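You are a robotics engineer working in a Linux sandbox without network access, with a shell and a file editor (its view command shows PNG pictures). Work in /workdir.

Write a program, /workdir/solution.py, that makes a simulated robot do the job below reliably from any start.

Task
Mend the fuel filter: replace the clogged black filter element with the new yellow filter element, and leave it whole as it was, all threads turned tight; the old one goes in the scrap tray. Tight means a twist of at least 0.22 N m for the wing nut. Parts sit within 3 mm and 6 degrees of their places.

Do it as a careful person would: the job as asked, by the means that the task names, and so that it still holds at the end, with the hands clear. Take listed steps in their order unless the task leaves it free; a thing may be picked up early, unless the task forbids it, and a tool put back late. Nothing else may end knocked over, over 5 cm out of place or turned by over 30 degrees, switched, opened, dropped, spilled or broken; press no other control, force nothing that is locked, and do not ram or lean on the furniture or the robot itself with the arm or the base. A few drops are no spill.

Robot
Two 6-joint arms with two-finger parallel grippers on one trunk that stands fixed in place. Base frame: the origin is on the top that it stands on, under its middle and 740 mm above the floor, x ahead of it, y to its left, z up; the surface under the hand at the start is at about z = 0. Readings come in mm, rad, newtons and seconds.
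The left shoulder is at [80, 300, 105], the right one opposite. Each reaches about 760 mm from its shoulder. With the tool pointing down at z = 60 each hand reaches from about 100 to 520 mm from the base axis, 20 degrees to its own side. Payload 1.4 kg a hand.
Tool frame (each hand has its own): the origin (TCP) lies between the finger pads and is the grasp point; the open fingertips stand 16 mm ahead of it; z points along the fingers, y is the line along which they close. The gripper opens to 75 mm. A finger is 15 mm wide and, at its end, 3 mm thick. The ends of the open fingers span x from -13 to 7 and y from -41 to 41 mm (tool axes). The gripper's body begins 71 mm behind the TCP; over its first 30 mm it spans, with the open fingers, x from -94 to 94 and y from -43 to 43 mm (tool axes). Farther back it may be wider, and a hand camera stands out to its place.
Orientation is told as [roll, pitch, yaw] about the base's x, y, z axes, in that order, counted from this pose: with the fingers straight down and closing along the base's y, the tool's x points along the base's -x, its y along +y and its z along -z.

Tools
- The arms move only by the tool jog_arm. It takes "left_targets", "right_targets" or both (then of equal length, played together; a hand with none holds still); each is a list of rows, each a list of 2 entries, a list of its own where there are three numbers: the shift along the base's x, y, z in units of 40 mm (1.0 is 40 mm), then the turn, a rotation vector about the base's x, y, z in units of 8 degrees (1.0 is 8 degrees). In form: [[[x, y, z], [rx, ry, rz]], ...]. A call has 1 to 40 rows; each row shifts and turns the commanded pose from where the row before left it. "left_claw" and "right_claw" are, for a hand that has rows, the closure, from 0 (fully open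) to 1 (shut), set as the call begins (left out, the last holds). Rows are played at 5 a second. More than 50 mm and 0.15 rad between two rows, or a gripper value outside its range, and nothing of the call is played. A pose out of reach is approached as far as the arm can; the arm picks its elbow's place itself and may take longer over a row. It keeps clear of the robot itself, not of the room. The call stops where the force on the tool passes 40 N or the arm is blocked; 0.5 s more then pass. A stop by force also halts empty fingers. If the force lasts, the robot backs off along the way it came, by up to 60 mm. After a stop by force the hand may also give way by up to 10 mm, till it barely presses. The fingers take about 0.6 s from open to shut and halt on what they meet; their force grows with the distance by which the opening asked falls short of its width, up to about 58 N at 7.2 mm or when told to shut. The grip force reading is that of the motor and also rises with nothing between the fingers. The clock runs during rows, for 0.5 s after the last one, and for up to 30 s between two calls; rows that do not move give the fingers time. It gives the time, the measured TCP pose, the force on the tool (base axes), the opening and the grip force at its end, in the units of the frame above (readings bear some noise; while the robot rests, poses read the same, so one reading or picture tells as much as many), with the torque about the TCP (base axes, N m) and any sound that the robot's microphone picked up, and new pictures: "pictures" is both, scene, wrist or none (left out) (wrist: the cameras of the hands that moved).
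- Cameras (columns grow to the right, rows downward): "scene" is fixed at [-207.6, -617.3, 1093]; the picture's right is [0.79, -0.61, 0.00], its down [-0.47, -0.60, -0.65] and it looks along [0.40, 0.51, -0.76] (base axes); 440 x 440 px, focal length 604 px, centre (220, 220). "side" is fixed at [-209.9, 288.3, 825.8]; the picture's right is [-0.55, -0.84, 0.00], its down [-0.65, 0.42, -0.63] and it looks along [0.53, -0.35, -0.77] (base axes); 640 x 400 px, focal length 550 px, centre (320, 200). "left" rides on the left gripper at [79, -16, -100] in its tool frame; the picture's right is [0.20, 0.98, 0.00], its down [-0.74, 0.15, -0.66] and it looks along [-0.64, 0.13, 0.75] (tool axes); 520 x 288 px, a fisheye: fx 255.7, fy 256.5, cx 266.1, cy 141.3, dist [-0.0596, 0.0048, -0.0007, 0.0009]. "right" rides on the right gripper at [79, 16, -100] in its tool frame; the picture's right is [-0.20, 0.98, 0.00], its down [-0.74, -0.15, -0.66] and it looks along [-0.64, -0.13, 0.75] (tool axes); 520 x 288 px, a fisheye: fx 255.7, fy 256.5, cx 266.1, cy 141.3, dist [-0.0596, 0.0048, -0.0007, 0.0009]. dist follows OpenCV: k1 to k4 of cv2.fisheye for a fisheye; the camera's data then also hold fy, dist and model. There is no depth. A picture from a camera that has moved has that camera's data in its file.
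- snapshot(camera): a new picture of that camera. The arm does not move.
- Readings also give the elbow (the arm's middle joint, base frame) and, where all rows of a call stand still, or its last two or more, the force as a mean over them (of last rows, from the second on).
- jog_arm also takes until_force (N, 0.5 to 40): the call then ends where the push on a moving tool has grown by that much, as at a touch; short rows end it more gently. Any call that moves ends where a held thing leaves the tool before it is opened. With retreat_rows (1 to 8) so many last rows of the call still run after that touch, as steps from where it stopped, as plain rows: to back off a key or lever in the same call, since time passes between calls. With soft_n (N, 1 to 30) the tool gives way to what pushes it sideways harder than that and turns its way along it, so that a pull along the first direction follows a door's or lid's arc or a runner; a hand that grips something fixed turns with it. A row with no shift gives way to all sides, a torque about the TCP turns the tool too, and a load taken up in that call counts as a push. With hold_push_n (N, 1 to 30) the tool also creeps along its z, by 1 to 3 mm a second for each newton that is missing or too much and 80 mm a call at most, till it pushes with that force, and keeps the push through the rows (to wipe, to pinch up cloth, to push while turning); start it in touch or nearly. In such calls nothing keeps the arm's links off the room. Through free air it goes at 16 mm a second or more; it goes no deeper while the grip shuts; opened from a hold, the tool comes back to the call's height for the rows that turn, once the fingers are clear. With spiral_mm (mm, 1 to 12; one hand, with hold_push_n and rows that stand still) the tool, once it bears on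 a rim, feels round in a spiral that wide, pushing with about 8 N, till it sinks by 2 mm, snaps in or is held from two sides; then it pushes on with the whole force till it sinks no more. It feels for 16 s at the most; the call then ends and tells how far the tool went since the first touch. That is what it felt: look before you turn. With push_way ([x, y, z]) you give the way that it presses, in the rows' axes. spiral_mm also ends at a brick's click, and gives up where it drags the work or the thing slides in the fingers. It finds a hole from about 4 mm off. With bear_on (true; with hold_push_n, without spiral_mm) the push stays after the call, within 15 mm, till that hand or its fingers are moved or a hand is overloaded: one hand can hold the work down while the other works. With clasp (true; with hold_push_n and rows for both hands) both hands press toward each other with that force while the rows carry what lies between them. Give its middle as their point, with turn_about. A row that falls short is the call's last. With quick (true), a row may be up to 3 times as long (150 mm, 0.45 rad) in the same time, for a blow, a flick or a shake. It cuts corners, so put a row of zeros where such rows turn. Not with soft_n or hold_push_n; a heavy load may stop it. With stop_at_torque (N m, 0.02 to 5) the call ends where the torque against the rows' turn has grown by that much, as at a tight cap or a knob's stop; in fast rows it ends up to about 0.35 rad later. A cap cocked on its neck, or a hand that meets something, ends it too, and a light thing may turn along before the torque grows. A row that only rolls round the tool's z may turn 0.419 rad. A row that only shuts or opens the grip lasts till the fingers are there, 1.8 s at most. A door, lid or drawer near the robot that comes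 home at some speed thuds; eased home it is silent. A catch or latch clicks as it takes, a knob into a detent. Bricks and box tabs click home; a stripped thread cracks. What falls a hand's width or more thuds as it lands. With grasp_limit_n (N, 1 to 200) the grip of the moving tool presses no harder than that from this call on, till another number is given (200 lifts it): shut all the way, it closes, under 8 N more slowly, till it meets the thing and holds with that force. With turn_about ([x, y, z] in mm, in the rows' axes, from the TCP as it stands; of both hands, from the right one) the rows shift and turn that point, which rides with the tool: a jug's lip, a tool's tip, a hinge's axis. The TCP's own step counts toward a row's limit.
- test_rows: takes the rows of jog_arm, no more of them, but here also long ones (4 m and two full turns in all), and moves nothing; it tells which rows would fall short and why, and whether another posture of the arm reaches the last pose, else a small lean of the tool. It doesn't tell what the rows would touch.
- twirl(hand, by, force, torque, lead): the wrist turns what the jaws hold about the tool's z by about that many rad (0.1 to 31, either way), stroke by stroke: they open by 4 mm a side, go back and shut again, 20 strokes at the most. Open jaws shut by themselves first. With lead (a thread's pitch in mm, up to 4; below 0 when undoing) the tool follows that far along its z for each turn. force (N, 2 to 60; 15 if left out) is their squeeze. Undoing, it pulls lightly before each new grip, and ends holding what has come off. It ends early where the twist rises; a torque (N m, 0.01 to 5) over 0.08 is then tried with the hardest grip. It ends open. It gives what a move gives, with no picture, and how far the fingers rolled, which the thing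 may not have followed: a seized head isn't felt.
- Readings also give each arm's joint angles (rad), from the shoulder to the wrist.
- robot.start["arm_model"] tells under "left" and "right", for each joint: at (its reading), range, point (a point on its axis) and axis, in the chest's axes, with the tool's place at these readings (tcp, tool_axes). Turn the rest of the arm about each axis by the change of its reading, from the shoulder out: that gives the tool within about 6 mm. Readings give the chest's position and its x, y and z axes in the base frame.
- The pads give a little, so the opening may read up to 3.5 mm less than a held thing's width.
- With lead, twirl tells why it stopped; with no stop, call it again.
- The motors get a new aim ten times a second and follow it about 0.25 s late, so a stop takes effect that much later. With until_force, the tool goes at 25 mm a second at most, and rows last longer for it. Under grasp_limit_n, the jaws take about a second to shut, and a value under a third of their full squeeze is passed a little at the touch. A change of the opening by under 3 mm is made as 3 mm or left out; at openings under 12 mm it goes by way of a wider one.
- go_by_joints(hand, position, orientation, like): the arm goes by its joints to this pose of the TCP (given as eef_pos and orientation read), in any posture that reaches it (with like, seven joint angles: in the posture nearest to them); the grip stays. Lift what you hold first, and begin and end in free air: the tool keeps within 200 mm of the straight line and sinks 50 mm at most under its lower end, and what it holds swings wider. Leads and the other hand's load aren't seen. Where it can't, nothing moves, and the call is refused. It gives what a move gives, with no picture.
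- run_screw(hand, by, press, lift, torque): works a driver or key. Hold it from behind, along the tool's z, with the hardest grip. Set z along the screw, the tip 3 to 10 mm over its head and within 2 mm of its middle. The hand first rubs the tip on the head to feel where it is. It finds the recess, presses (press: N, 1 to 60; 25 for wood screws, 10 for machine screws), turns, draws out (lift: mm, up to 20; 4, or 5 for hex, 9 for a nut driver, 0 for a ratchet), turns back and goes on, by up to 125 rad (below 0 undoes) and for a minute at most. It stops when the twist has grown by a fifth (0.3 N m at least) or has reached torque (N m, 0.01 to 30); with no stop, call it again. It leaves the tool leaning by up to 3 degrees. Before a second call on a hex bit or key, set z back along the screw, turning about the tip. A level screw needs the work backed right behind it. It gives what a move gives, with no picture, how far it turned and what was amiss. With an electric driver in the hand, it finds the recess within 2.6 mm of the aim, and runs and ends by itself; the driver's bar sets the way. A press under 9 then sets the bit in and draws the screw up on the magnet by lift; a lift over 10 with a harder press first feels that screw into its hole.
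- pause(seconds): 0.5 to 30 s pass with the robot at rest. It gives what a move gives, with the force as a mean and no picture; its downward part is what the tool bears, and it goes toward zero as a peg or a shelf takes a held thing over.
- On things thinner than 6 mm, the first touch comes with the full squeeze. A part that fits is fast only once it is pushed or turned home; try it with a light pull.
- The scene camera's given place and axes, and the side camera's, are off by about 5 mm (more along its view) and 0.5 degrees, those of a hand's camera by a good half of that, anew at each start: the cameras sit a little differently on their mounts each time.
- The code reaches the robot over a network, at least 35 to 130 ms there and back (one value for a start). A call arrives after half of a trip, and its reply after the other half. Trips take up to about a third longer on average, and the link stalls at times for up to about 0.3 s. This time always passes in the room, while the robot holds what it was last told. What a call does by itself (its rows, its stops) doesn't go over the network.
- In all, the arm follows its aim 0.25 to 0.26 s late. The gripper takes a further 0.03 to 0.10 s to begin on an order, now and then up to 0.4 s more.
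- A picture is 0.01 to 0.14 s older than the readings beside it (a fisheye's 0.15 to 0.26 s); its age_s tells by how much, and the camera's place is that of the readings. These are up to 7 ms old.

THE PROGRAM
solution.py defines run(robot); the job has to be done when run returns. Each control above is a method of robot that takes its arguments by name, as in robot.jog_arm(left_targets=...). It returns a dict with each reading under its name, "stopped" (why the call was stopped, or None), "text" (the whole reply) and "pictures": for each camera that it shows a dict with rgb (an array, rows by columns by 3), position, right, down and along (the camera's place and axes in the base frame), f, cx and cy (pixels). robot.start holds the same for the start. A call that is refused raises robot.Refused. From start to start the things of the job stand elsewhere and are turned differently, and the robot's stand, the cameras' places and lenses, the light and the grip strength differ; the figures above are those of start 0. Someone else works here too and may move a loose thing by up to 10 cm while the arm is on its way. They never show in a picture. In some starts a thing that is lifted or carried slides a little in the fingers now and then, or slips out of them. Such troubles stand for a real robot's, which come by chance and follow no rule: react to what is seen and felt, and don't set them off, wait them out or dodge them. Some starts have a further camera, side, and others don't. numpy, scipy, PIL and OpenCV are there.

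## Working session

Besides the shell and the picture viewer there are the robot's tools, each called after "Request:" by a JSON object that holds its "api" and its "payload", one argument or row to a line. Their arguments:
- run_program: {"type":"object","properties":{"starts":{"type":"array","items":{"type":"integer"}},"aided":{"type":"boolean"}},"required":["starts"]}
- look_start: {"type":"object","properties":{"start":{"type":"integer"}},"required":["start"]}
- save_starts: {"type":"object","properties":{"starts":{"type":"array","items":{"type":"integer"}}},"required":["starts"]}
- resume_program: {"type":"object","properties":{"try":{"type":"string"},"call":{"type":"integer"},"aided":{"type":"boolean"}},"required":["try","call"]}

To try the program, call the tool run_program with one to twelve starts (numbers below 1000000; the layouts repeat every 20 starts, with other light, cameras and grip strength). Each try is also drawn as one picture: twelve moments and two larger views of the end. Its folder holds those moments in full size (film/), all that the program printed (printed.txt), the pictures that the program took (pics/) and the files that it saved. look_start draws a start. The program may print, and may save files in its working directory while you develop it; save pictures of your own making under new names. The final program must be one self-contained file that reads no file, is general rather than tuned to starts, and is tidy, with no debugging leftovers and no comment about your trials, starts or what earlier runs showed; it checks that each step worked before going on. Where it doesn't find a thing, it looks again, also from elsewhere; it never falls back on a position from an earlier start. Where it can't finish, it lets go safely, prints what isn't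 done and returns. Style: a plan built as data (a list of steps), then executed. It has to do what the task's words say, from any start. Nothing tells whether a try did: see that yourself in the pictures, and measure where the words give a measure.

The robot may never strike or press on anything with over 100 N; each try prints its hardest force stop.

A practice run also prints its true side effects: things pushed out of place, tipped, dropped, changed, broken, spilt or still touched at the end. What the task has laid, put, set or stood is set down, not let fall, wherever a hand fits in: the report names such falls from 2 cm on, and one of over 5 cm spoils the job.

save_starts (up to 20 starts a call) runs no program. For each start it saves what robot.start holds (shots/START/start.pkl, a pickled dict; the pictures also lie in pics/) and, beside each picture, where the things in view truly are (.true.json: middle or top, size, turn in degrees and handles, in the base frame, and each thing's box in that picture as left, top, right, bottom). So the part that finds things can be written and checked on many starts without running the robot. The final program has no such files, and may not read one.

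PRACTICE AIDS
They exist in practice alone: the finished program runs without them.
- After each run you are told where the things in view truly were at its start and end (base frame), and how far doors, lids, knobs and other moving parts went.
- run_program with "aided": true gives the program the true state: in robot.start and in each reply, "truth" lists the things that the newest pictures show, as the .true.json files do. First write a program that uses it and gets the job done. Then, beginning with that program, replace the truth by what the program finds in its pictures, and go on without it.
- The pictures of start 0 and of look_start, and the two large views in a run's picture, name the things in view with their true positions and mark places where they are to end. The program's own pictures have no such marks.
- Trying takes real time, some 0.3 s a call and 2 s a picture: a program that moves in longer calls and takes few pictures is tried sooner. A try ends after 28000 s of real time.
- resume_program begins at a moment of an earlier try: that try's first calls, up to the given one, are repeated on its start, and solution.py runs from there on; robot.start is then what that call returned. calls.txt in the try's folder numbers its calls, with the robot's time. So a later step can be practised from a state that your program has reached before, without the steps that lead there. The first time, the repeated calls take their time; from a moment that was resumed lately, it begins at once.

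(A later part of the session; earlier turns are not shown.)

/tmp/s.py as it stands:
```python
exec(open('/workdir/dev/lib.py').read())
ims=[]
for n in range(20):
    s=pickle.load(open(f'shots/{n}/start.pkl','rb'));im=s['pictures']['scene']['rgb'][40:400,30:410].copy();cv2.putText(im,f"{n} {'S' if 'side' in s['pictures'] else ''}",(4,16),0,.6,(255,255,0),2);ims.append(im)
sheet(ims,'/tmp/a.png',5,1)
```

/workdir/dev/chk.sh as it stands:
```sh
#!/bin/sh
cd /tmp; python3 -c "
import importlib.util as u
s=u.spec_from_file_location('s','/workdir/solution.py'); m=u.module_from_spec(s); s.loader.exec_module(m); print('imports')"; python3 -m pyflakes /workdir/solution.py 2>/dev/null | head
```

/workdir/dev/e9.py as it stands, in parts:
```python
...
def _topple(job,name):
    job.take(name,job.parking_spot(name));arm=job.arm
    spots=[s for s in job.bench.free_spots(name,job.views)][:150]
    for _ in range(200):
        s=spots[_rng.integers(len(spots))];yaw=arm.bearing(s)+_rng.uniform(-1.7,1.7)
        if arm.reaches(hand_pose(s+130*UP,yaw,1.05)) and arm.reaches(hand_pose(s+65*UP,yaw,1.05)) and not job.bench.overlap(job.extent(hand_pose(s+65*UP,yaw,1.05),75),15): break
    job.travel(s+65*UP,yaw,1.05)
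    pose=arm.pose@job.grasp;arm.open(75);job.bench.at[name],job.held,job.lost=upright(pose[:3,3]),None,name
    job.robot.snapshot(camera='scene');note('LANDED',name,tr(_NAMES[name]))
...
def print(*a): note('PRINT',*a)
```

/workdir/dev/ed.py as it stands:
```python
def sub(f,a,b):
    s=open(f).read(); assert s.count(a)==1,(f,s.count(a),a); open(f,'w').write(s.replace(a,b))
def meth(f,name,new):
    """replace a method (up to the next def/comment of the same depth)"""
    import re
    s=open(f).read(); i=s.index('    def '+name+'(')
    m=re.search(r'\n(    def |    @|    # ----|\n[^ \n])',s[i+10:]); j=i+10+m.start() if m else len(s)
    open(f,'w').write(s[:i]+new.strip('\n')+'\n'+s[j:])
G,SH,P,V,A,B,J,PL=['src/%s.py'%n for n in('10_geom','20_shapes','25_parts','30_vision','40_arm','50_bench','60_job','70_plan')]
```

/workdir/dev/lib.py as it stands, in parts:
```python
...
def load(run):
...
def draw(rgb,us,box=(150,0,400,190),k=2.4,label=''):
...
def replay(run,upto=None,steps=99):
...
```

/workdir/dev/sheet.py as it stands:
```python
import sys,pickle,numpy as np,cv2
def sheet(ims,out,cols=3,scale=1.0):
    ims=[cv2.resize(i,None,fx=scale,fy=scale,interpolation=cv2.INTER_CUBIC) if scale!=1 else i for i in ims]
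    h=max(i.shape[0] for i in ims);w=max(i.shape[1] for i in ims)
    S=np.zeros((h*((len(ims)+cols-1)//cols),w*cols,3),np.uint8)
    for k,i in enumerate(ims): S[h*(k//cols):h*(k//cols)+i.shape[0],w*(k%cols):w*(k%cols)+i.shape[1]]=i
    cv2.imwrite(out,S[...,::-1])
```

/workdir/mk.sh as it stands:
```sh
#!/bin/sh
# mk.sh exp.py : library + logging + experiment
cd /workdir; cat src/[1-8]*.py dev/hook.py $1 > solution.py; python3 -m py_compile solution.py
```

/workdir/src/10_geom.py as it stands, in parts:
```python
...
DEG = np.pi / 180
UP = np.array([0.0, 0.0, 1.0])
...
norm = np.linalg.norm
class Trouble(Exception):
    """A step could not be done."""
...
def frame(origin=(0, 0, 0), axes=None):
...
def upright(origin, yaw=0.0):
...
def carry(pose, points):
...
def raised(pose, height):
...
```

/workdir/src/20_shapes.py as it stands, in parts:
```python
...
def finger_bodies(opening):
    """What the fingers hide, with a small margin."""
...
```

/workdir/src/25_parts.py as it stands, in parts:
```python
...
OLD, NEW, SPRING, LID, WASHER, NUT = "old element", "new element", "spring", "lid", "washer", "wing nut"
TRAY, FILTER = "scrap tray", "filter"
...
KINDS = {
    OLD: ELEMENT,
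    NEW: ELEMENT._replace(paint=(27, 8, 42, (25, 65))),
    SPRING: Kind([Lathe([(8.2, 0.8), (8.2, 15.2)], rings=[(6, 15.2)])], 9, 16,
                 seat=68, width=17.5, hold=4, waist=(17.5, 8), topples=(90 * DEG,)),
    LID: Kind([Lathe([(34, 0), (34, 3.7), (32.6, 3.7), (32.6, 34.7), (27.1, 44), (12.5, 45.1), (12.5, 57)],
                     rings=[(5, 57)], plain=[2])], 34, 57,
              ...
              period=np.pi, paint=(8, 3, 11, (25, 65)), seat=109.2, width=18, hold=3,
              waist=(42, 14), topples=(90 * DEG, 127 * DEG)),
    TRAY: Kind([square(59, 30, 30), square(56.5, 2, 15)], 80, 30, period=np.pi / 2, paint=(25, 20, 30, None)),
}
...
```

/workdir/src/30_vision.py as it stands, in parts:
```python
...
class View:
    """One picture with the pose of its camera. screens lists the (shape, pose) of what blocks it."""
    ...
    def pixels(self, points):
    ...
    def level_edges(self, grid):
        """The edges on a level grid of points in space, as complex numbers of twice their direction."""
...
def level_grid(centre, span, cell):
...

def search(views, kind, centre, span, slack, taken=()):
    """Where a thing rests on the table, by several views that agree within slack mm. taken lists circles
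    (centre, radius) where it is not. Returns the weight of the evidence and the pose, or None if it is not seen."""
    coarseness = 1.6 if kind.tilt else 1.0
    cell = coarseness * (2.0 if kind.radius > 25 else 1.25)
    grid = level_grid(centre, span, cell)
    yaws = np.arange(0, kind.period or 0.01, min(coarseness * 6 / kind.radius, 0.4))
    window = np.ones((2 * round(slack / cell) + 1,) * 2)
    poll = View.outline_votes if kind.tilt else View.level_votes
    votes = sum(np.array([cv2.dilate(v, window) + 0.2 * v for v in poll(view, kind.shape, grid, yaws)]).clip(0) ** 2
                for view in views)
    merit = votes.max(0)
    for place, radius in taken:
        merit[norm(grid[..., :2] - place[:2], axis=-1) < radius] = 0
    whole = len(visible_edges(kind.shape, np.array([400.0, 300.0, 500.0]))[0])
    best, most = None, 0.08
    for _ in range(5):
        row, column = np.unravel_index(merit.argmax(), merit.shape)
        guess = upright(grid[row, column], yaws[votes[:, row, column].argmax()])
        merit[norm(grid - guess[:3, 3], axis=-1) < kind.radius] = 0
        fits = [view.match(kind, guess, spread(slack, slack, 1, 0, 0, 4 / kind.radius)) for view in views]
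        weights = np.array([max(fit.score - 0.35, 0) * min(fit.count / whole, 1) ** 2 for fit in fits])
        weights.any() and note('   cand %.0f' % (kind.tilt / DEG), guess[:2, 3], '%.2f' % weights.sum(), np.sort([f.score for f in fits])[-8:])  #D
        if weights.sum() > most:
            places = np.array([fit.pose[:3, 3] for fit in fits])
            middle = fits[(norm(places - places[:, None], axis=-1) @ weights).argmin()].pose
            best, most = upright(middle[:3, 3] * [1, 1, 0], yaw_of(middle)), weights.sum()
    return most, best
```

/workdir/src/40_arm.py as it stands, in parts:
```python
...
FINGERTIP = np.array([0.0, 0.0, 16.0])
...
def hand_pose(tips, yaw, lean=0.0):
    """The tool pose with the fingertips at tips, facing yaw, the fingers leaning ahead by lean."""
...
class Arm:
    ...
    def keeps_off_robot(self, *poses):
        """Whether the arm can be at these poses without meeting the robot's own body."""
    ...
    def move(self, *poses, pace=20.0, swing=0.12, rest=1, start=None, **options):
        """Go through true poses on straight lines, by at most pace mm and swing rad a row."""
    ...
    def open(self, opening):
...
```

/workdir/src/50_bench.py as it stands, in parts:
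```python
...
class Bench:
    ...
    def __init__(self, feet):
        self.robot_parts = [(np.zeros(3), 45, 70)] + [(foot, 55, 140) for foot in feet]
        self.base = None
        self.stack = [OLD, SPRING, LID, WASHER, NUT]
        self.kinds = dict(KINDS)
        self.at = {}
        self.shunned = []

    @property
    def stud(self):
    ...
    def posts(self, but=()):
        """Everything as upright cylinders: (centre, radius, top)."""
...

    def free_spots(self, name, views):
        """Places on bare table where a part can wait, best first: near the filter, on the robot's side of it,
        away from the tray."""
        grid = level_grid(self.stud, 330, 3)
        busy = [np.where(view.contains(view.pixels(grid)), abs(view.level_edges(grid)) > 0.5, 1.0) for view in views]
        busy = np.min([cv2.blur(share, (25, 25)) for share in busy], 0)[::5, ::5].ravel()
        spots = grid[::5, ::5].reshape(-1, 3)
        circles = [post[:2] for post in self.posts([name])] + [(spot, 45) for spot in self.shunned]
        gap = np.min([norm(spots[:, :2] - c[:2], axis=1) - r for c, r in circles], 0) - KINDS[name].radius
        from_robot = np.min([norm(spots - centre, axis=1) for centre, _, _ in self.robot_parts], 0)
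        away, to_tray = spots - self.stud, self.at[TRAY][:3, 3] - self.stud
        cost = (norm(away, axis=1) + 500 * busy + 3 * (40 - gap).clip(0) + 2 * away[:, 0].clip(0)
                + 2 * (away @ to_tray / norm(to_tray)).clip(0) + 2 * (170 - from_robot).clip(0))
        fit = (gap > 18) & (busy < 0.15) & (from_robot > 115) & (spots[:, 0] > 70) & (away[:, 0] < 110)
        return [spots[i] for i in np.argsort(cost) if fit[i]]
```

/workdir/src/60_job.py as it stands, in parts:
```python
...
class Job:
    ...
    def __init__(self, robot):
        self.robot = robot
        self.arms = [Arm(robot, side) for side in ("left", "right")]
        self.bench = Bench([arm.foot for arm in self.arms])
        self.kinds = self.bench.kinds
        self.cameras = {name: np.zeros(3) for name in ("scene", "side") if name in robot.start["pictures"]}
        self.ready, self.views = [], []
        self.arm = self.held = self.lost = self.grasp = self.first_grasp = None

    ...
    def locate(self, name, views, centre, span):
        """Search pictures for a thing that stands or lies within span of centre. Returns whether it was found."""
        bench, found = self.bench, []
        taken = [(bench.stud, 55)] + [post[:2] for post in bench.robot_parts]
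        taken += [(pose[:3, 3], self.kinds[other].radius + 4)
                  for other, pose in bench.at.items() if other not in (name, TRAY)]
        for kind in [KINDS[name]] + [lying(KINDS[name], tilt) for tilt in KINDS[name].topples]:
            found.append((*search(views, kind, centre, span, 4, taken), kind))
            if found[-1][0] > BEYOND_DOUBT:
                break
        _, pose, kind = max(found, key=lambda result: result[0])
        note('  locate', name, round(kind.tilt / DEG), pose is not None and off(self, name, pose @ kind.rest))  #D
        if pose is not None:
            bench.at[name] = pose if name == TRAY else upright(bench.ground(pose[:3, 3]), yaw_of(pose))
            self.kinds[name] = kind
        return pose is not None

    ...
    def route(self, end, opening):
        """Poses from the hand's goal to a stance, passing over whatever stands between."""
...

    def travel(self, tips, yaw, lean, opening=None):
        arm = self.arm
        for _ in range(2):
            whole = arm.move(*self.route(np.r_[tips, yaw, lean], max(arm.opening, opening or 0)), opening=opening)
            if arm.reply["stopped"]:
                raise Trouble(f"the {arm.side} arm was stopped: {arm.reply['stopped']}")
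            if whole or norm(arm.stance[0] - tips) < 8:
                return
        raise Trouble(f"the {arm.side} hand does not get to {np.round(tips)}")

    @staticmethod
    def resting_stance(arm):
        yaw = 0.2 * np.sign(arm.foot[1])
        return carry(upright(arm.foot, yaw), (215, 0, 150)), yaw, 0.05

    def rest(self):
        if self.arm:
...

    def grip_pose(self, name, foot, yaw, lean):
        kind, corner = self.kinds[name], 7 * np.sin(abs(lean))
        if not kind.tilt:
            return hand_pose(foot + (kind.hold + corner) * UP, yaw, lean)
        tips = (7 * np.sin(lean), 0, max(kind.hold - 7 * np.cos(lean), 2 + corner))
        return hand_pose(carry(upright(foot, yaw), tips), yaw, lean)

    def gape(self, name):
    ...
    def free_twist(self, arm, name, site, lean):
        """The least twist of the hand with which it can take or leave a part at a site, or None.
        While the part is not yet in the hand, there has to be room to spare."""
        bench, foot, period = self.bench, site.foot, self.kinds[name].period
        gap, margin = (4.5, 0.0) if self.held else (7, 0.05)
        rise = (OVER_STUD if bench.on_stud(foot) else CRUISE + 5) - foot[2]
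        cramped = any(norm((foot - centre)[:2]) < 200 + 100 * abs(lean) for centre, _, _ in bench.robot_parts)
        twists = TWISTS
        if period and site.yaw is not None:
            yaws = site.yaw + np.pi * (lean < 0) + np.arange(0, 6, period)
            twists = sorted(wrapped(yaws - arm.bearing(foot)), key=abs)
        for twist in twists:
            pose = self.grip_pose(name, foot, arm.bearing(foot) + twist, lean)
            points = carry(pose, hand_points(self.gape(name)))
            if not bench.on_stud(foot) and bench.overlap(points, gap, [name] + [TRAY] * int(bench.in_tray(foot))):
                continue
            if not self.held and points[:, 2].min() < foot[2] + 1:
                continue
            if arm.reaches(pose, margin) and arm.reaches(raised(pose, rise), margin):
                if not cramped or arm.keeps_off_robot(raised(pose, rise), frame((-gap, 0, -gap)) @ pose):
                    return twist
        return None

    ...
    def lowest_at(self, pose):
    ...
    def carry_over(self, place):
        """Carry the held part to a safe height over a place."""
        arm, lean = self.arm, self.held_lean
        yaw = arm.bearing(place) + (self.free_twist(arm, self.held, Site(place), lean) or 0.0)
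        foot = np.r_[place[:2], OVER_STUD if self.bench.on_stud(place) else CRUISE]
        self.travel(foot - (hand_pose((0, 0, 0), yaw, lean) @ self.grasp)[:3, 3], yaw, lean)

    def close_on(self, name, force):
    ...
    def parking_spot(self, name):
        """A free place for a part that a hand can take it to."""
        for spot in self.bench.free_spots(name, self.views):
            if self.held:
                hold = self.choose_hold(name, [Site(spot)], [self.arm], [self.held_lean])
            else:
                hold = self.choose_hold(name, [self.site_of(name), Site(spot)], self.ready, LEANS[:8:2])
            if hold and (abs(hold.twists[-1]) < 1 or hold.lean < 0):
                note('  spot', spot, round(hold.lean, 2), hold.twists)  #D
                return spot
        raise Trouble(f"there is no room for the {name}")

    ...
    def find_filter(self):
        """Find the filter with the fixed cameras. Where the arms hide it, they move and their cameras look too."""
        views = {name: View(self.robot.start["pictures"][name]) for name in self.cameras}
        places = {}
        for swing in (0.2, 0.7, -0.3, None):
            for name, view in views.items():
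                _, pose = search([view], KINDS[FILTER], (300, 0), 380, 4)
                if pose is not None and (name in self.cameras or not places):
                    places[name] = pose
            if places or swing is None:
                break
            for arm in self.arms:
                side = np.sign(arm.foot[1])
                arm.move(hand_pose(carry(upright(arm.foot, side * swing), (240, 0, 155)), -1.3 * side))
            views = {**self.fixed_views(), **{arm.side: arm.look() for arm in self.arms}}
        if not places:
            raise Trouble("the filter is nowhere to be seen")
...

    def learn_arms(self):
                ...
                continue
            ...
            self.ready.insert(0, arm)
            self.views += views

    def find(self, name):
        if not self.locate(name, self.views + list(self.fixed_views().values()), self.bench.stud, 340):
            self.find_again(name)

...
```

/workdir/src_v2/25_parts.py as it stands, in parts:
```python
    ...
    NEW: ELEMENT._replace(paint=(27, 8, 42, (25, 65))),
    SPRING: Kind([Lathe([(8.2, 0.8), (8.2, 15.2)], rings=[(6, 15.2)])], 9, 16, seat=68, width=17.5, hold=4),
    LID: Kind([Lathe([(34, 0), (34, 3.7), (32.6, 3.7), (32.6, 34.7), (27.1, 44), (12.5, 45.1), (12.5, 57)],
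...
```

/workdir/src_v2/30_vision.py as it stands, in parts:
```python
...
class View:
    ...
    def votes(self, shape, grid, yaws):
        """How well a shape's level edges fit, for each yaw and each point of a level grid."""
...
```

```bash
cd /workdir && cat > /tmp/e.py <<'E'
exec(open('dev/ed.py').read())
sub(P,",\n              waist=(42, 14), topples=(90 * DEG, 127 * DEG))",")")
meth(J,'travel','''
    def travel(self, tips, yaw, lean, opening=None):
        """Take the hand to a stance. Where the robot's own body is in the way, it goes round in front."""
        arm, widest = self.arm, max(self.arm.opening, opening or 0)
        for detour in (0, 40, 80):
            stances = [np.r_[tips, yaw, lean]]
            if detour:
                stances[:0] = np.add([np.r_[arm.stance], stances[0]], (detour, 0, 10, 0, 0))
            for stance in stances:
                whole = arm.move(*self.route(stance, widest), opening=opening)
                if arm.reply["stopped"]:
                    raise Trouble(f"the {arm.side} arm was stopped: {arm.reply['stopped']}")
            if whole or norm(arm.stance[0] - tips) < 8:
                return
        raise Trouble(f"the {arm.side} hand does not get to {np.round(tips)}")
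''')
sub(J,'''                stances[:0] = np.add([np.r_[arm.stance], stances[0]], (detour, 0, 10, 0, 0))
''','''                stances[:0] = [s + (detour, 0, 10, 0, 0) for s in (np.r_[arm.stance], stances[0]) if s[0] < 200]
''')
sub(J,'''    def grip_pose(self, name, foot, yaw, lean):
        kind, corner = self.kinds[name], 7 * np.sin(abs(lean))
''','''    def grip_pose(self, name, foot, yaw, lean):
        """The pose of the hand on a part that has its foot there."""
        kind, corner = self.kinds[name], 7 * np.sin(abs(lean))
        if name == self.held:
            pose = hand_pose((0, 0, 0), yaw, lean)
            return frame(foot - np.r_[(pose @ self.grasp)[:2, 3], self.lowest_at(pose)]) @ pose
''')
sub(J,'''        self.travel(foot - (hand_pose((0, 0, 0), yaw, lean) @ self.grasp)[:3, 3], yaw, lean)
''','''        self.travel(carry(self.grip_pose(self.held, foot, yaw, lean), FINGERTIP), yaw, lean)
''')
sub(J,'''                if not cramped or arm.keeps_off_robot(raised(pose, rise), frame((-gap, 0, -gap)) @ pose):
''','''                nearer = frame((-gap, 0, -gap)) @ pose
                if not cramped or arm.keeps_off_robot(raised(nearer, rise), nearer):
''')
E
python3 /tmp/e.py; sed -i 's/^ORDER=.*/ORDER=(SPRING,NEW,LID)/' dev/e9.py; ./mk.sh dev/e9.py; dev/chk.sh
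cat > dev/s.sh <<'E'
#!/bin/sh
# s.sh run from : the main events
for d in /workdir/runs/$1*; do echo "== ${d##*/}"; awk "/$2/{p=1}p" $d/out.txt | grep -E "${3:-LANDED|MOVED|TROUBLE|locate|STOOD|hold |spot|PRINT [DN]|stopped|Error}" | sed 's/  */ /g;s/np.float64//g' | cut -c1-${4:-110} | uniq -f1; done
E
chmod +x dev/s.sh
```

```text
imports
```

Request:
{"api": "run_program", "payload": {
  "starts": [2,7,13],
  "aided": true
}}

```text
start 2: the program ran to its end; ended at 679 s after 307 calls; force stops 0; side effects: none; picture: runs/024_start2/film.png
truly, at the start (base frame, mm): yellow filter element middle [165.0, 116.0, 25.0], turned 23.0 degrees; filter lid middle [248.0, -26.0, 73.0], turned -86.0 degrees; nylon sealing washer middle [248.0, -26.0, 105.0], turned -86.0 degrees; wing nut middle [248.0, -26.0, 120.0], turned -86.0 degrees; scrap top [231.0, -180.0, 4.0], turned -74.0 degrees; pump barrel middle [345.0, -286.0, 36.0], turned -86.0 degrees; delivery valve middle [349.0, -342.0, 23.0], turned -86.0 degrees; pump barrel middle [300.0, -290.0, 36.0], turned -86.0 degrees; delivery valve middle [304.0, -345.0, 23.0], turned -86.0 degrees; copper washer middle [352.0, -394.0, 21.0], turned -86.0 degrees; pump barrel middle [255.0, -293.0, 36.0], turned -86.0 degrees; parts board middle [283.0, -369.0, 22.0], turned -86.0 degrees; copper washer middle [307.0, -397.0, 21.0], turned -86.0 degrees; delivery valve middle [259.0, -349.0, 23.0], turned -86.0 degrees; valve spring middle [356.0, -444.0, 22.0], turned -86.0 degrees; copper washer middle [263.0, -401.0, 21.0], turned -86.0 degrees
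truly, at the end (base frame, mm): yellow filter element middle [165.0, 116.0, 25.0], turned 23.0 degrees; element spring middle [131.0, -62.0, 8.0], turned 128.0 degrees; filter lid middle [306.0, 151.0, 29.0], turned -60.0 degrees; nylon sealing washer middle [145.0, -11.0, 4.0], turned -68.0 degrees; wing nut middle [235.0, 81.0, 10.0], turned 43.0 degrees; clogged black filter element middle [232.0, -180.0, 29.0], turned -105.0 degrees; scrap top [231.0, -180.0, 4.0], turned -74.0 degrees; pump barrel middle [255.0, -293.0, 36.0], turned -86.0 degrees; pump barrel middle [300.0, -290.0, 36.0], turned -86.0 degrees; delivery valve middle [259.0, -349.0, 23.0], turned -86.0 degrees; pump barrel middle [210.0, -296.0, 36.0], turned -86.0 degrees; delivery valve middle [304.0, -345.0, 23.0], turned -86.0 degrees; copper washer middle [263.0, -401.0, 21.0], turned -86.0 degrees; parts board middle [283.0, -369.0, 22.0], turned -86.0 degrees; delivery valve middle [214.0, -352.0, 23.0], turned -86.0 degrees; copper washer middle [307.0, -397.0, 21.0], turned -86.0 degrees

start 7: the program ran to its end; ended at 603 s after 322 calls; force stops 0; side effects: none; picture: runs/024_start7/film.png
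truly, at the start (base frame, mm): yellow filter element middle [223.0, 350.0, 25.0], turned 173.0 degrees; filter lid middle [292.0, 132.0, 73.0], turned -95.0 degrees; nylon sealing washer middle [292.0, 132.0, 105.0], turned -95.0 degrees; wing nut middle [292.0, 132.0, 120.0], turned -95.0 degrees; scrap top [193.0, 5.0, 4.0], turned -125.0 degrees; valve spring middle [329.0, -298.0, 22.0], turned -95.0 degrees; copper washer middle [333.0, -248.0, 21.0], turned -95.0 degrees; valve spring middle [284.0, -294.0, 22.0], turned -95.0 degrees; delivery valve middle [338.0, -197.0, 23.0], turned -95.0 degrees; copper washer middle [289.0, -244.0, 21.0], turned -95.0 degrees; delivery valve middle [294.0, -192.0, 23.0], turned -95.0 degrees; pump barrel middle [344.0, -141.0, 36.0], turned -95.0 degrees; fuel filter leaflet middle [575.0, 220.0, 133.0], turned -105.0 degrees; valve spring middle [239.0, -290.0, 22.0], turned -95.0 degrees; copper washer middle [244.0, -240.0, 21.0], turned -95.0 degrees; parts board middle [269.0, -212.0, 22.0], turned -95.0 degrees
truly, at the end (base frame, mm): yellow filter element middle [223.0, 350.0, 25.0], turned 173.0 degrees; element spring middle [346.0, 291.0, 8.0], turned -145.0 degrees; filter lid middle [186.0, 147.0, 29.0], turned -109.0 degrees; nylon sealing washer middle [203.0, 222.0, 4.0], turned -43.0 degrees; wing nut middle [294.0, 250.0, 10.0], turned -13.0 degrees; clogged black filter element middle [190.0, 3.0, 29.0], turned -125.0 degrees; scrap top [193.0, 5.0, 4.0], turned -125.0 degrees; valve spring middle [284.0, -294.0, 22.0], turned -95.0 degrees; valve spring middle [239.0, -290.0, 22.0], turned -95.0 degrees; valve spring middle [329.0, -298.0, 22.0], turned -95.0 degrees; valve spring middle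 [194.0, -285.0, 22.0], turned -95.0 degrees; copper washer middle [289.0, -244.0, 21.0], turned -95.0 degrees; copper washer middle [244.0, -240.0, 21.0], turned -95.0 degrees; copper washer middle [333.0, -248.0, 21.0], turned -95.0 degrees; valve holder middle [162.0, -393.0, 24.0], turned -95.0 degrees; copper washer middle [199.0, -236.0, 21.0], turned -95.0 degrees

start 13: the program ran to its end; ended at 623 s after 308 calls; force stops 0; side effects: none; picture: runs/024_start13/film.png
truly, at the start (base frame, mm): yellow filter element middle [129.0, 107.0, 25.0], turned 172.0 degrees; filter lid middle [253.0, -38.0, 73.0], turned -94.0 degrees; nylon sealing washer middle [253.0, -38.0, 105.0], turned -94.0 degrees; wing nut middle [253.0, -38.0, 120.0], turned -94.0 degrees; scrap top [227.0, -181.0, 4.0], turned -88.0 degrees; pump barrel middle [312.0, -309.0, 36.0], turned -94.0 degrees; pump barrel middle [267.0, -306.0, 36.0], turned -94.0 degrees; pump barrel middle [222.0, -303.0, 36.0], turned -94.0 degrees; delivery valve middle [308.0, -365.0, 23.0], turned -94.0 degrees; delivery valve middle [263.0, -362.0, 23.0], turned -94.0 degrees; parts board middle [239.0, -382.0, 22.0], turned -94.0 degrees; delivery valve middle [218.0, -359.0, 23.0], turned -94.0 degrees; pump barrel middle [177.0, -300.0, 36.0], turned -94.0 degrees; copper washer middle [305.0, -417.0, 21.0], turned -94.0 degrees; copper washer middle [260.0, -414.0, 21.0], turned -94.0 degrees; delivery valve middle [174.0, -356.0, 23.0], turned -94.0 degrees
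truly, at the end (base frame, mm): yellow filter element middle [129.0, 107.0, 25.0], turned 172.0 degrees; element spring middle [120.0, 73.0, 8.0], turned 164.0 degrees; filter lid middle [208.0, 169.0, 29.0], turned -29.0 degrees; nylon sealing washer middle [148.0, -8.0, 4.0], turned -75.0 degrees; wing nut middle [240.0, 84.0, 10.0], turned -162.0 degrees; clogged black filter element middle [226.0, -183.0, 29.0], turned -111.0 degrees; scrap top [227.0, -181.0, 4.0], turned -88.0 degrees; pump barrel middle [267.0, -306.0, 36.0], turned -94.0 degrees; pump barrel middle [222.0, -303.0, 36.0], turned -94.0 degrees; pump barrel middle [312.0, -309.0, 36.0], turned -94.0 degrees; delivery valve middle [263.0, -362.0, 23.0], turned -94.0 degrees; delivery valve middle [218.0, -359.0, 23.0], turned -94.0 degrees; delivery valve middle [308.0, -365.0, 23.0], turned -94.0 degrees; parts board middle [239.0, -382.0, 22.0], turned -94.0 degrees; copper washer middle [260.0, -414.0, 21.0], turned -94.0 degrees; pump barrel middle [177.0, -300.0, 36.0], turned -94.0 degrees
```

```bash
cd /workdir && dev/s.sh 024 "STEP topple" | grep -v "torque"
```

```text
== 024_start13
[263] spot [170.21 44.59 0. ] 0.05 [0, 0]
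[268] hold left 0.05 [0 0]
[282] LANDED spring ([120.0, 73.0, 8.0], 164.0, 180)
[296] locate spring 90 err [-108.5 -116.7 0.2] tilt 90/180
[297] TROUBLE no hand gets at the spring
[308] PRINT Not done: raise spring; topple new element; raise new element; topple lid; raise lid; put the new 
== 024_start2
[264] spot [159.17 57.97 0. ] 0.05 [0, 0]
[266] hold left 0.05 [0 0]
[280] LANDED spring ([131.0, -62.0, 8.0], 128.0, 180)
[295] locate spring 90 err [150.9 -14.4 0.2] tilt 90/180
[296] TROUBLE no hand gets at the spring
[307] PRINT Not done: raise spring; topple new element; raise new element; topple lid; raise lid; put the new 
== 024_start7
[269] spot [237.57 264.51 0. ] 0.05 [0.8, 0.8]
[282] hold left 0.05 [0.8 0.8]
[296] LANDED spring ([346.0, 291.0, 8.0], -145.0, 180)
[310] locate spring 90 err [ -92.1 -106.1 0.2] tilt 90/180
[311] TROUBLE no hand gets at the spring
[322] PRINT Not done: raise spring; topple new element; raise new element; topple lid; raise lid; put the new 
```

```bash
cd /workdir && dev/s.sh 024 "LANDED" "cand" 120; cat >> dev/lib.py <<'E'
def views_of(d,a,b):
    vs={}
    for f in d['fits']:
        c=f['call']
        if c is not None and a<=c<b:
            side,p=list(d['log'][c][2]['pictures'].items())[0]
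            vs[c]=(p,f['cam'],[(finger_bodies(d['log'][c][2][side+'_gripper_width']),f['hand'])] if f['fish'] else [])
    return [View(*v) for v in vs.values()]
def crop(v,p,half=20,k=5,us=()):
    u=v.pixels(np.array(p,float)).round().astype(int)
    im=cv2.copyMakeBorder(v.lens['rgb'],60,60,60,60,0);u=np.clip(u,-30,np.array(v.rgb.shape[1::-1])+30)+60
    return draw(im,[x+60 for x in us],box=(u[0]-half,u[1]-half,u[0]+half,u[1]+half),k=k)
E
cat > /tmp/a.py <<'E'
exec(open('dev/lib.py').read())
rows=[]
for run,a,b,c,s in [('024_start13',282,296,(120,73),(253,-38)),('024_start2',280,295,(131,-62),(248,-26)),('024_start7',296,310,(346,291),(292,132))]:
    d=load(run); vs=views_of(d,a,b); st=[f for f in d['fits'] if f['name']=='base'][-1]['pose0'][:2,3]
    p=np.r_[np.array(c)-s+st,8];print(p)
    rows.append(np.hstack([crop(v,p) for v in (vs+vs)[:7]]))
cv2.imwrite('/tmp/a.png',np.vstack(rows)[...,::-1])
E
python3 /tmp/a.py
```

```text
== 024_start13
[296] cand 0 [224.75 21.17] 0.22 [0.24 0.26 0.34 0.35 0.38 0.41 0.51]
[296] cand 0 [127.25 81.17] 0.33 [0. 0.17 0.18 0.27 0.33 0.52 0.59]
[296] cand 0 [219.75 -73.83] 0.09 [0. 0.19 0.3 0.33 0.36 0.41 0.47]
[296] cand 0 [302.25 18.67] 0.01 [0. 0.24 0.27 0.28 0.32 0.32 0.43]
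[296] cand 90 [ 18.5 -54.58] 0.23 [0. 0. 0. 0.15 0.21 0.23 0.58]
[296] cand 90 [224.5 23.42] 0.31 [0.24 0.28 0.37 0.41 0.41 0.42 0.44]
[296] cand 90 [126.5 81.42] 0.20 [0. 0.11 0.19 0.35 0.38 0.4 0.48]
[296] cand 90 [ 24.5 -42.58] 0.33 [0. 0. 0. 0.15 0.22 0.39 0.65]
[296] cand 90 [282.5 21.42] 0.13 [0. 0.14 0.22 0.3 0.33 0.38 0.47]
== 024_start2
[295] cand 0 [132.3 -52.23] 0.41 [0. 0. 0.34 0.4 0.42 0.48 0.52]
[295] cand 0 [282.3 34.02] 0.09 [0. 0.22 0.23 0.29 0.31 0.35 0.44]
[295] cand 0 [288.55 -63.48] 0.08 [0. 0.3 0.31 0.31 0.32 0.35 0.43]
[295] cand 90 [ 176.8 -124.73] 0.38 [0.29 0.29 0.32 0.34 0.38 0.53 0.53]
[295] cand 90 [ 188.8 -120.73] 0.41 [0.26 0.27 0.32 0.36 0.37 0.53 0.55]
[295] cand 90 [292.8 -64.73] 0.54 [0. 0.34 0.36 0.4 0.4 0.49 0.63]
[295] cand 90 [ 208.8 -114.73] 0.53 [0.22 0.23 0.32 0.45 0.46 0.51 0.52]
[295] cand 90 [248.8 -86.73] 0.28 [0. 0.25 0.26 0.33 0.37 0.4 0.56]
== 024_start7
[310] cand 0 [262.36 178.4 ] 0.25 [0. 0. 0.37 0.39 0.42 0.46 0.54]
[310] cand 0 [352.36 290.9 ] 0.36 [0. 0.32 0.34 0.39 0.44 0.46 0.48]
[310] cand 0 [341.11 172.15] 0.12 [0. 0.28 0.31 0.31 0.35 0.43 0.52]
[310] cand 0 [257.36 170.9 ] 0.19 [0. 0. 0. 0.28 0.33 0.43 0.46]
[310] cand 0 [343.61 180.9 ] 0.11 [0. 0.25 0.3 0.33 0.35 0.42 0.51]
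[310] cand 90 [260.61 177.9 ] 0.68 [0. 0. 0.4 0.45 0.49 0.54 0.7 ]
[310] cand 90 [484.61 151.9 ] 0.37 [0. 0. 0.27 0.32 0.34 0.64 0.67]
[310] cand 90 [504.61 143.9 ] 0.41 [0. 0. 0.31 0.34 0.41 0.43 0.62]
[310] cand 90 [356.61 145.9 ] 0.32 [0. 0. 0.18 0.19 0.31 0.44 0.58]
[310] cand 90 [358.61 157.9 ] 0.29 [0. 0.18 0.19 0.22 0.3 0.39 0.6 ]
[127.21  80.59   8.  ]
[132.17 -53.03   8.  ]
[351.57 288.51   8.  ]<string>:16: RuntimeWarning: divide by zero encountered in scalar divide
<string>:16: RuntimeWarning: invalid value encountered in multiply
<string>:16: RuntimeWarning: invalid value encountered in cast
```

View /tmp/a.png

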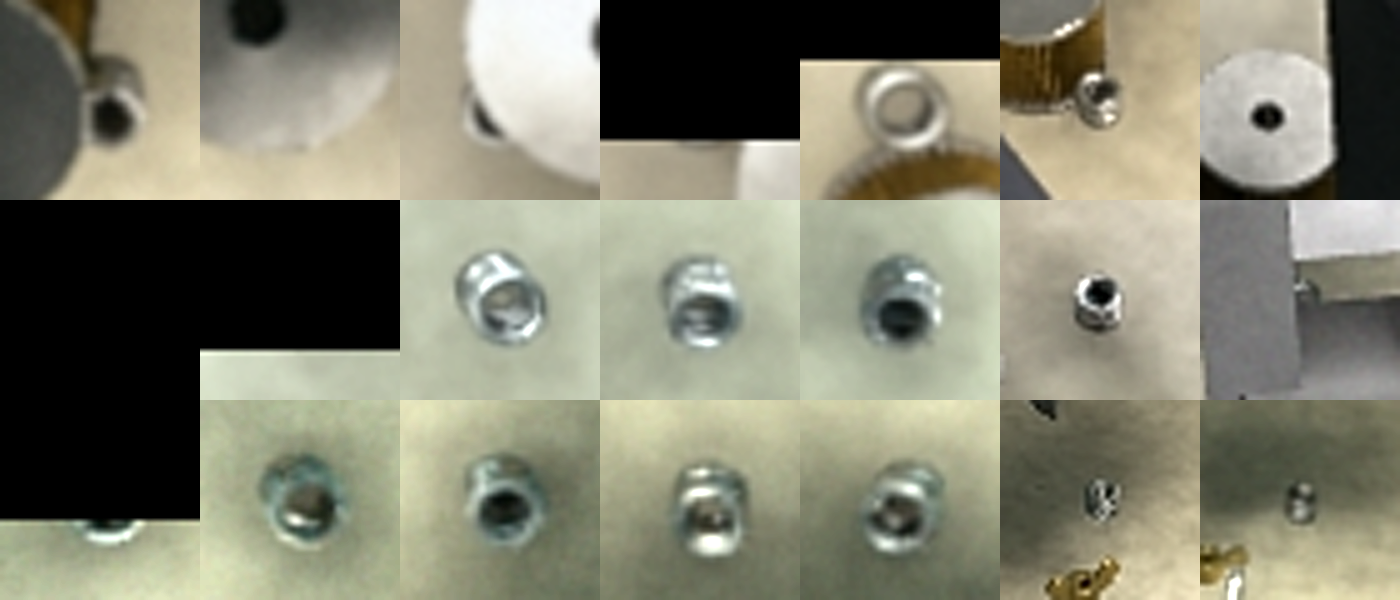

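```bash
cd /workdir && cat > /tmp/e.py <<'E'
exec(open('dev/ed.py').read())
sub(P,"9, 16,\n                 seat=68, width=17.5, hold=4, waist=(17.5, 8), topples=(90 * DEG,))","9, 16, seat=68, width=17.5, hold=4)")
sub(V,'''def search(views, kind, centre, span, slack, taken=()):
    """Where a thing rests on the table, by several views that agree within slack mm. taken lists circles
    (centre, radius) where it is not. Returns the weight of the evidence and the pose, or None if it is not seen."""
''','''def search(views, kind, centre, span, odds_on=None, slack=4):
    """Where a thing rests on the table, by several views that agree within slack mm. odds_on tells for a grid
    how likely each place is. Returns the weight of the evidence, and the pose or None if it is not seen."""
''')
sub(V,'''    merit = votes.max(0)
    for place, radius in taken:
        merit[norm(grid[..., :2] - place[:2], axis=-1) < radius] = 0
''','''    odds = odds_on(grid) if odds_on else np.ones(grid.shape[:2])
    merit = votes.max(0) * odds
''')
sub(V,'''for fit in fits])
        weights.any()''','''for fit in fits])
        weights *= odds[row, column]
        weights.any()''')
sub(J,"(300, 0), 380, 4)","(300, 0), 380)")
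sub(J,'''        taken = [(bench.stud, 55)] + [post[:2] for post in bench.robot_parts]
        taken += [(pose[:3, 3], self.kinds[other].radius + 4)
                  for other, pose in bench.at.items() if other not in (name, TRAY)]
''','')
sub(J,"search(views, kind, centre, span, 4, taken)","search(views, kind, centre, span, lambda grid: bench.odds(name, grid))")
sub(J,"self.ready, self.views = [], []","self.ready = []")
sub(J,"self.bench.free_spots(name, self.views)","self.bench.free_spots(name)")
sub(J,"self.views += views","self.bench.first_views += views")
sub(J,"self.locate(name, self.views + list","self.locate(name, self.bench.first_views + list")
sub(B,"        self.shunned = []\n","        self.shunned = []\n        self.first_views = []\n")
sub(B,"def free_spots(self, name, views):",'''def odds(self, name, grid):
        """How likely a thing is to be at each place of a grid: not within other things,
        and a small part rather where the table was bare at first."""
        odds = np.ones(grid.shape[:2])
        if KINDS[name].radius < 25:
            edges = [abs(view.level_edges(grid)) for view in self.first_views]
            odds[np.min([cv2.blur(1.0 * ((e > 0.5) | (e == 0)), (19, 19)) for e in edges], 0) > 0.05] = 0.3
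        for centre, radius, _ in self.posts([name, TRAY]):
            odds[norm(grid[..., :2] - centre[:2], axis=-1) < radius + 4] = 0
        return odds

    def free_spots(self, name):''')
sub(B,"abs(view.level_edges(grid)) > 0.5, 1.0) for view in views]","abs(view.level_edges(grid)) > 0.5, 1.0)\n                for view in self.first_views]")
sub(J,'''        kind, corner = self.kinds[name], 7 * np.sin(abs(lean))
''','''        kind = self.kinds[name]
''')
sub(J,'''        if not kind.tilt:
            return hand_pose(foot + (kind.hold + corner) * UP, yaw, lean)
        tips = (7 * np.sin(lean), 0, max(kind.hold - 7 * np.cos(lean), 2 + corner))
        return hand_pose(carry(upright(foot, yaw), tips), yaw, lean)
''','''        if kind.tilt:
            return hand_pose(foot + kind.hold * UP, yaw, lean) @ frame((0, 0, 12))
        return hand_pose(foot + (kind.hold + 7 * np.sin(abs(lean))) * UP, yaw, lean)
''')
sub('dev/e9.py',"free_spots(name,job.views)","free_spots(name)")
E
python3 /tmp/e.py; cat > /tmp/a.py <<'E'
exec(open('dev/lib.py').read())
ims=[]
for run,a,b,c in [('024_start13',282,296,(160,60)),('024_start2',280,295,(160,-20)),('024_start7',296,310,(346,250))]:
    job=replay(run,None,4);d=load(run); vs=views_of(d,a,b)
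    for n in job.bench.stack: job.bench.at.pop(n)
    print(run);job.locate(SPRING,vs,c,350)
    ims.append(job.bench.odds(SPRING,level_grid(job.bench.stud,280,1.25)).T[::-1,::-1]*255)
cv2.imwrite('/tmp/a.png',np.hstack(ims))
E
python3 /tmp/a.py
```

```text
Traceback (most recent call last):
  File "/tmp/a.py", line 4, in <module>
    job=replay(run,None,4);d=load(run); vs=views_of(d,a,b)
  File "<string>", line 48, in replay
  File "<string>", line 1630, in attempt
  File "<string>", line 1476, in find_filter
  File "<string>", line 531, in search
numpy._core._exceptions._UFuncOutputCastingError: Cannot cast ufunc 'multiply' output from dtype('float64') to dtype('int64') with casting rule 'same_kind'
```

View /tmp/a.png

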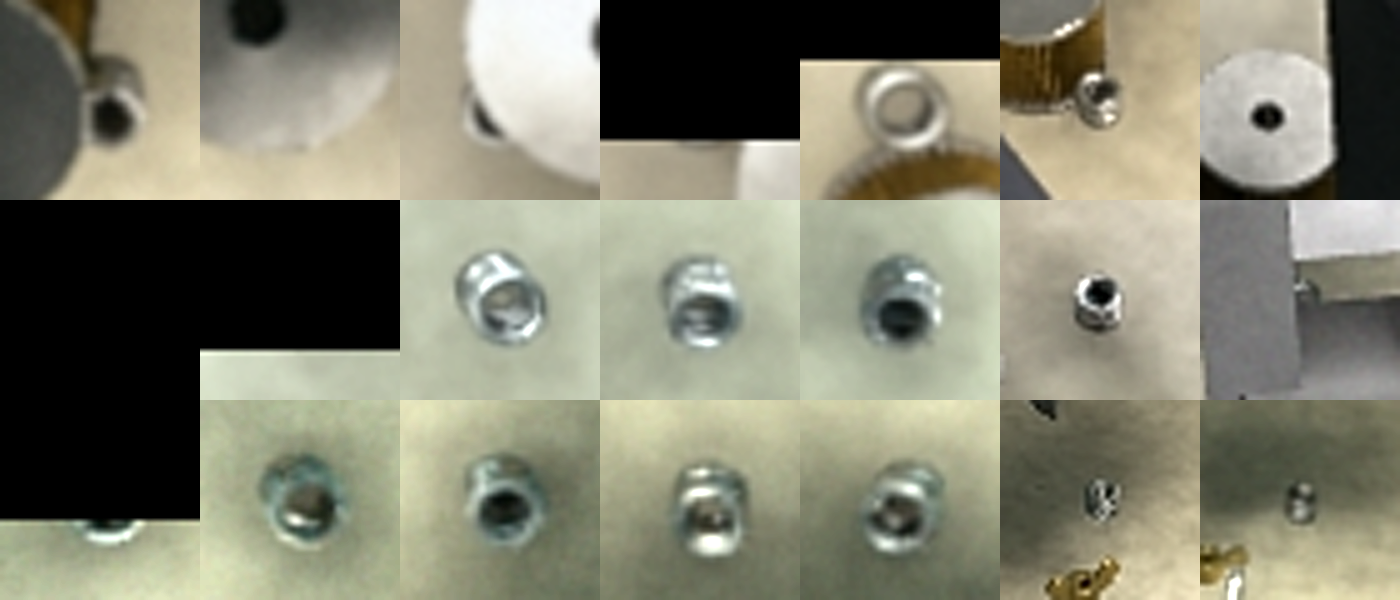

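```bash
cd /workdir && sed -i 's/max(fit.score - 0.35, 0) \*/max(fit.score - 0.35, 0.0) */' src/30_vision.py && python3 /tmp/a.py 2>&1 | sed 's/  */ /g'
```

```text
[ WARN:0@101.465] global loadsave.cpp:1063 imwrite_ Unsupported depth image for selected encoder is fallbacked to CV_8U.
024_start13
 cand 0 [155. 0.] 0.09 [0. 0.29 0.32 0.33 0.34 0.35 0.44]
 cand 0 [246.25 93.75] 0.30 [0. 0.32 0.4 0.41 0.41 0.41 0.43]
 cand 0 [160. 7.5] 0.01 [0. 0.31 0.32 0.32 0.32 0.35 0.36]
 cand 0 [251.25 86.25] 0.33 [0. 0.31 0.41 0.41 0.41 0.41 0.44]
 cand 0 [150. -7.5] 0.08 [0. 0.22 0.32 0.32 0.33 0.34 0.43]
 locate spring 0 
024_start2
 cand 0 [146.25 -3.75] 0.15 [0. 0.3 0.32 0.36 0.38 0.38 0.44]
 cand 0 [131.25 -51.25] 0.54 [0. 0. 0.33 0.41 0.48 0.52 0.54]
 cand 0 [236.25 88.75] 0.23 [0. 0. 0.25 0.26 0.41 0.42 0.45]
 cand 0 [ 260. -332.5] 0.27 [0. 0. 0. 0.28 0.3 0.49 0.49]
 cand 0 [ 350. -327.5] 0.05 [0. 0. 0.24 0.25 0.34 0.34 0.4 ]
 locate spring 0 
024_start7
 cand 0 [299.75 246.25] 1.06 [0.38 0.48 0.5 0.51 0.54 0.55 0.57]
 cand 0 [208.5 218.75] 0.28 [0. 0. 0.32 0.36 0.41 0.48 0.52]
 cand 0 [304.75 253.75] 1.04 [0.37 0.48 0.49 0.51 0.54 0.55 0.57]
 cand 0 [352.25 291.25] 0.28 [0. 0.32 0.35 0.36 0.38 0.46 0.49]
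 cand 0 [294.75 253.75] 1.03 [0.36 0.47 0.49 0.51 0.55 0.55 0.57]
 locate spring 0 
```

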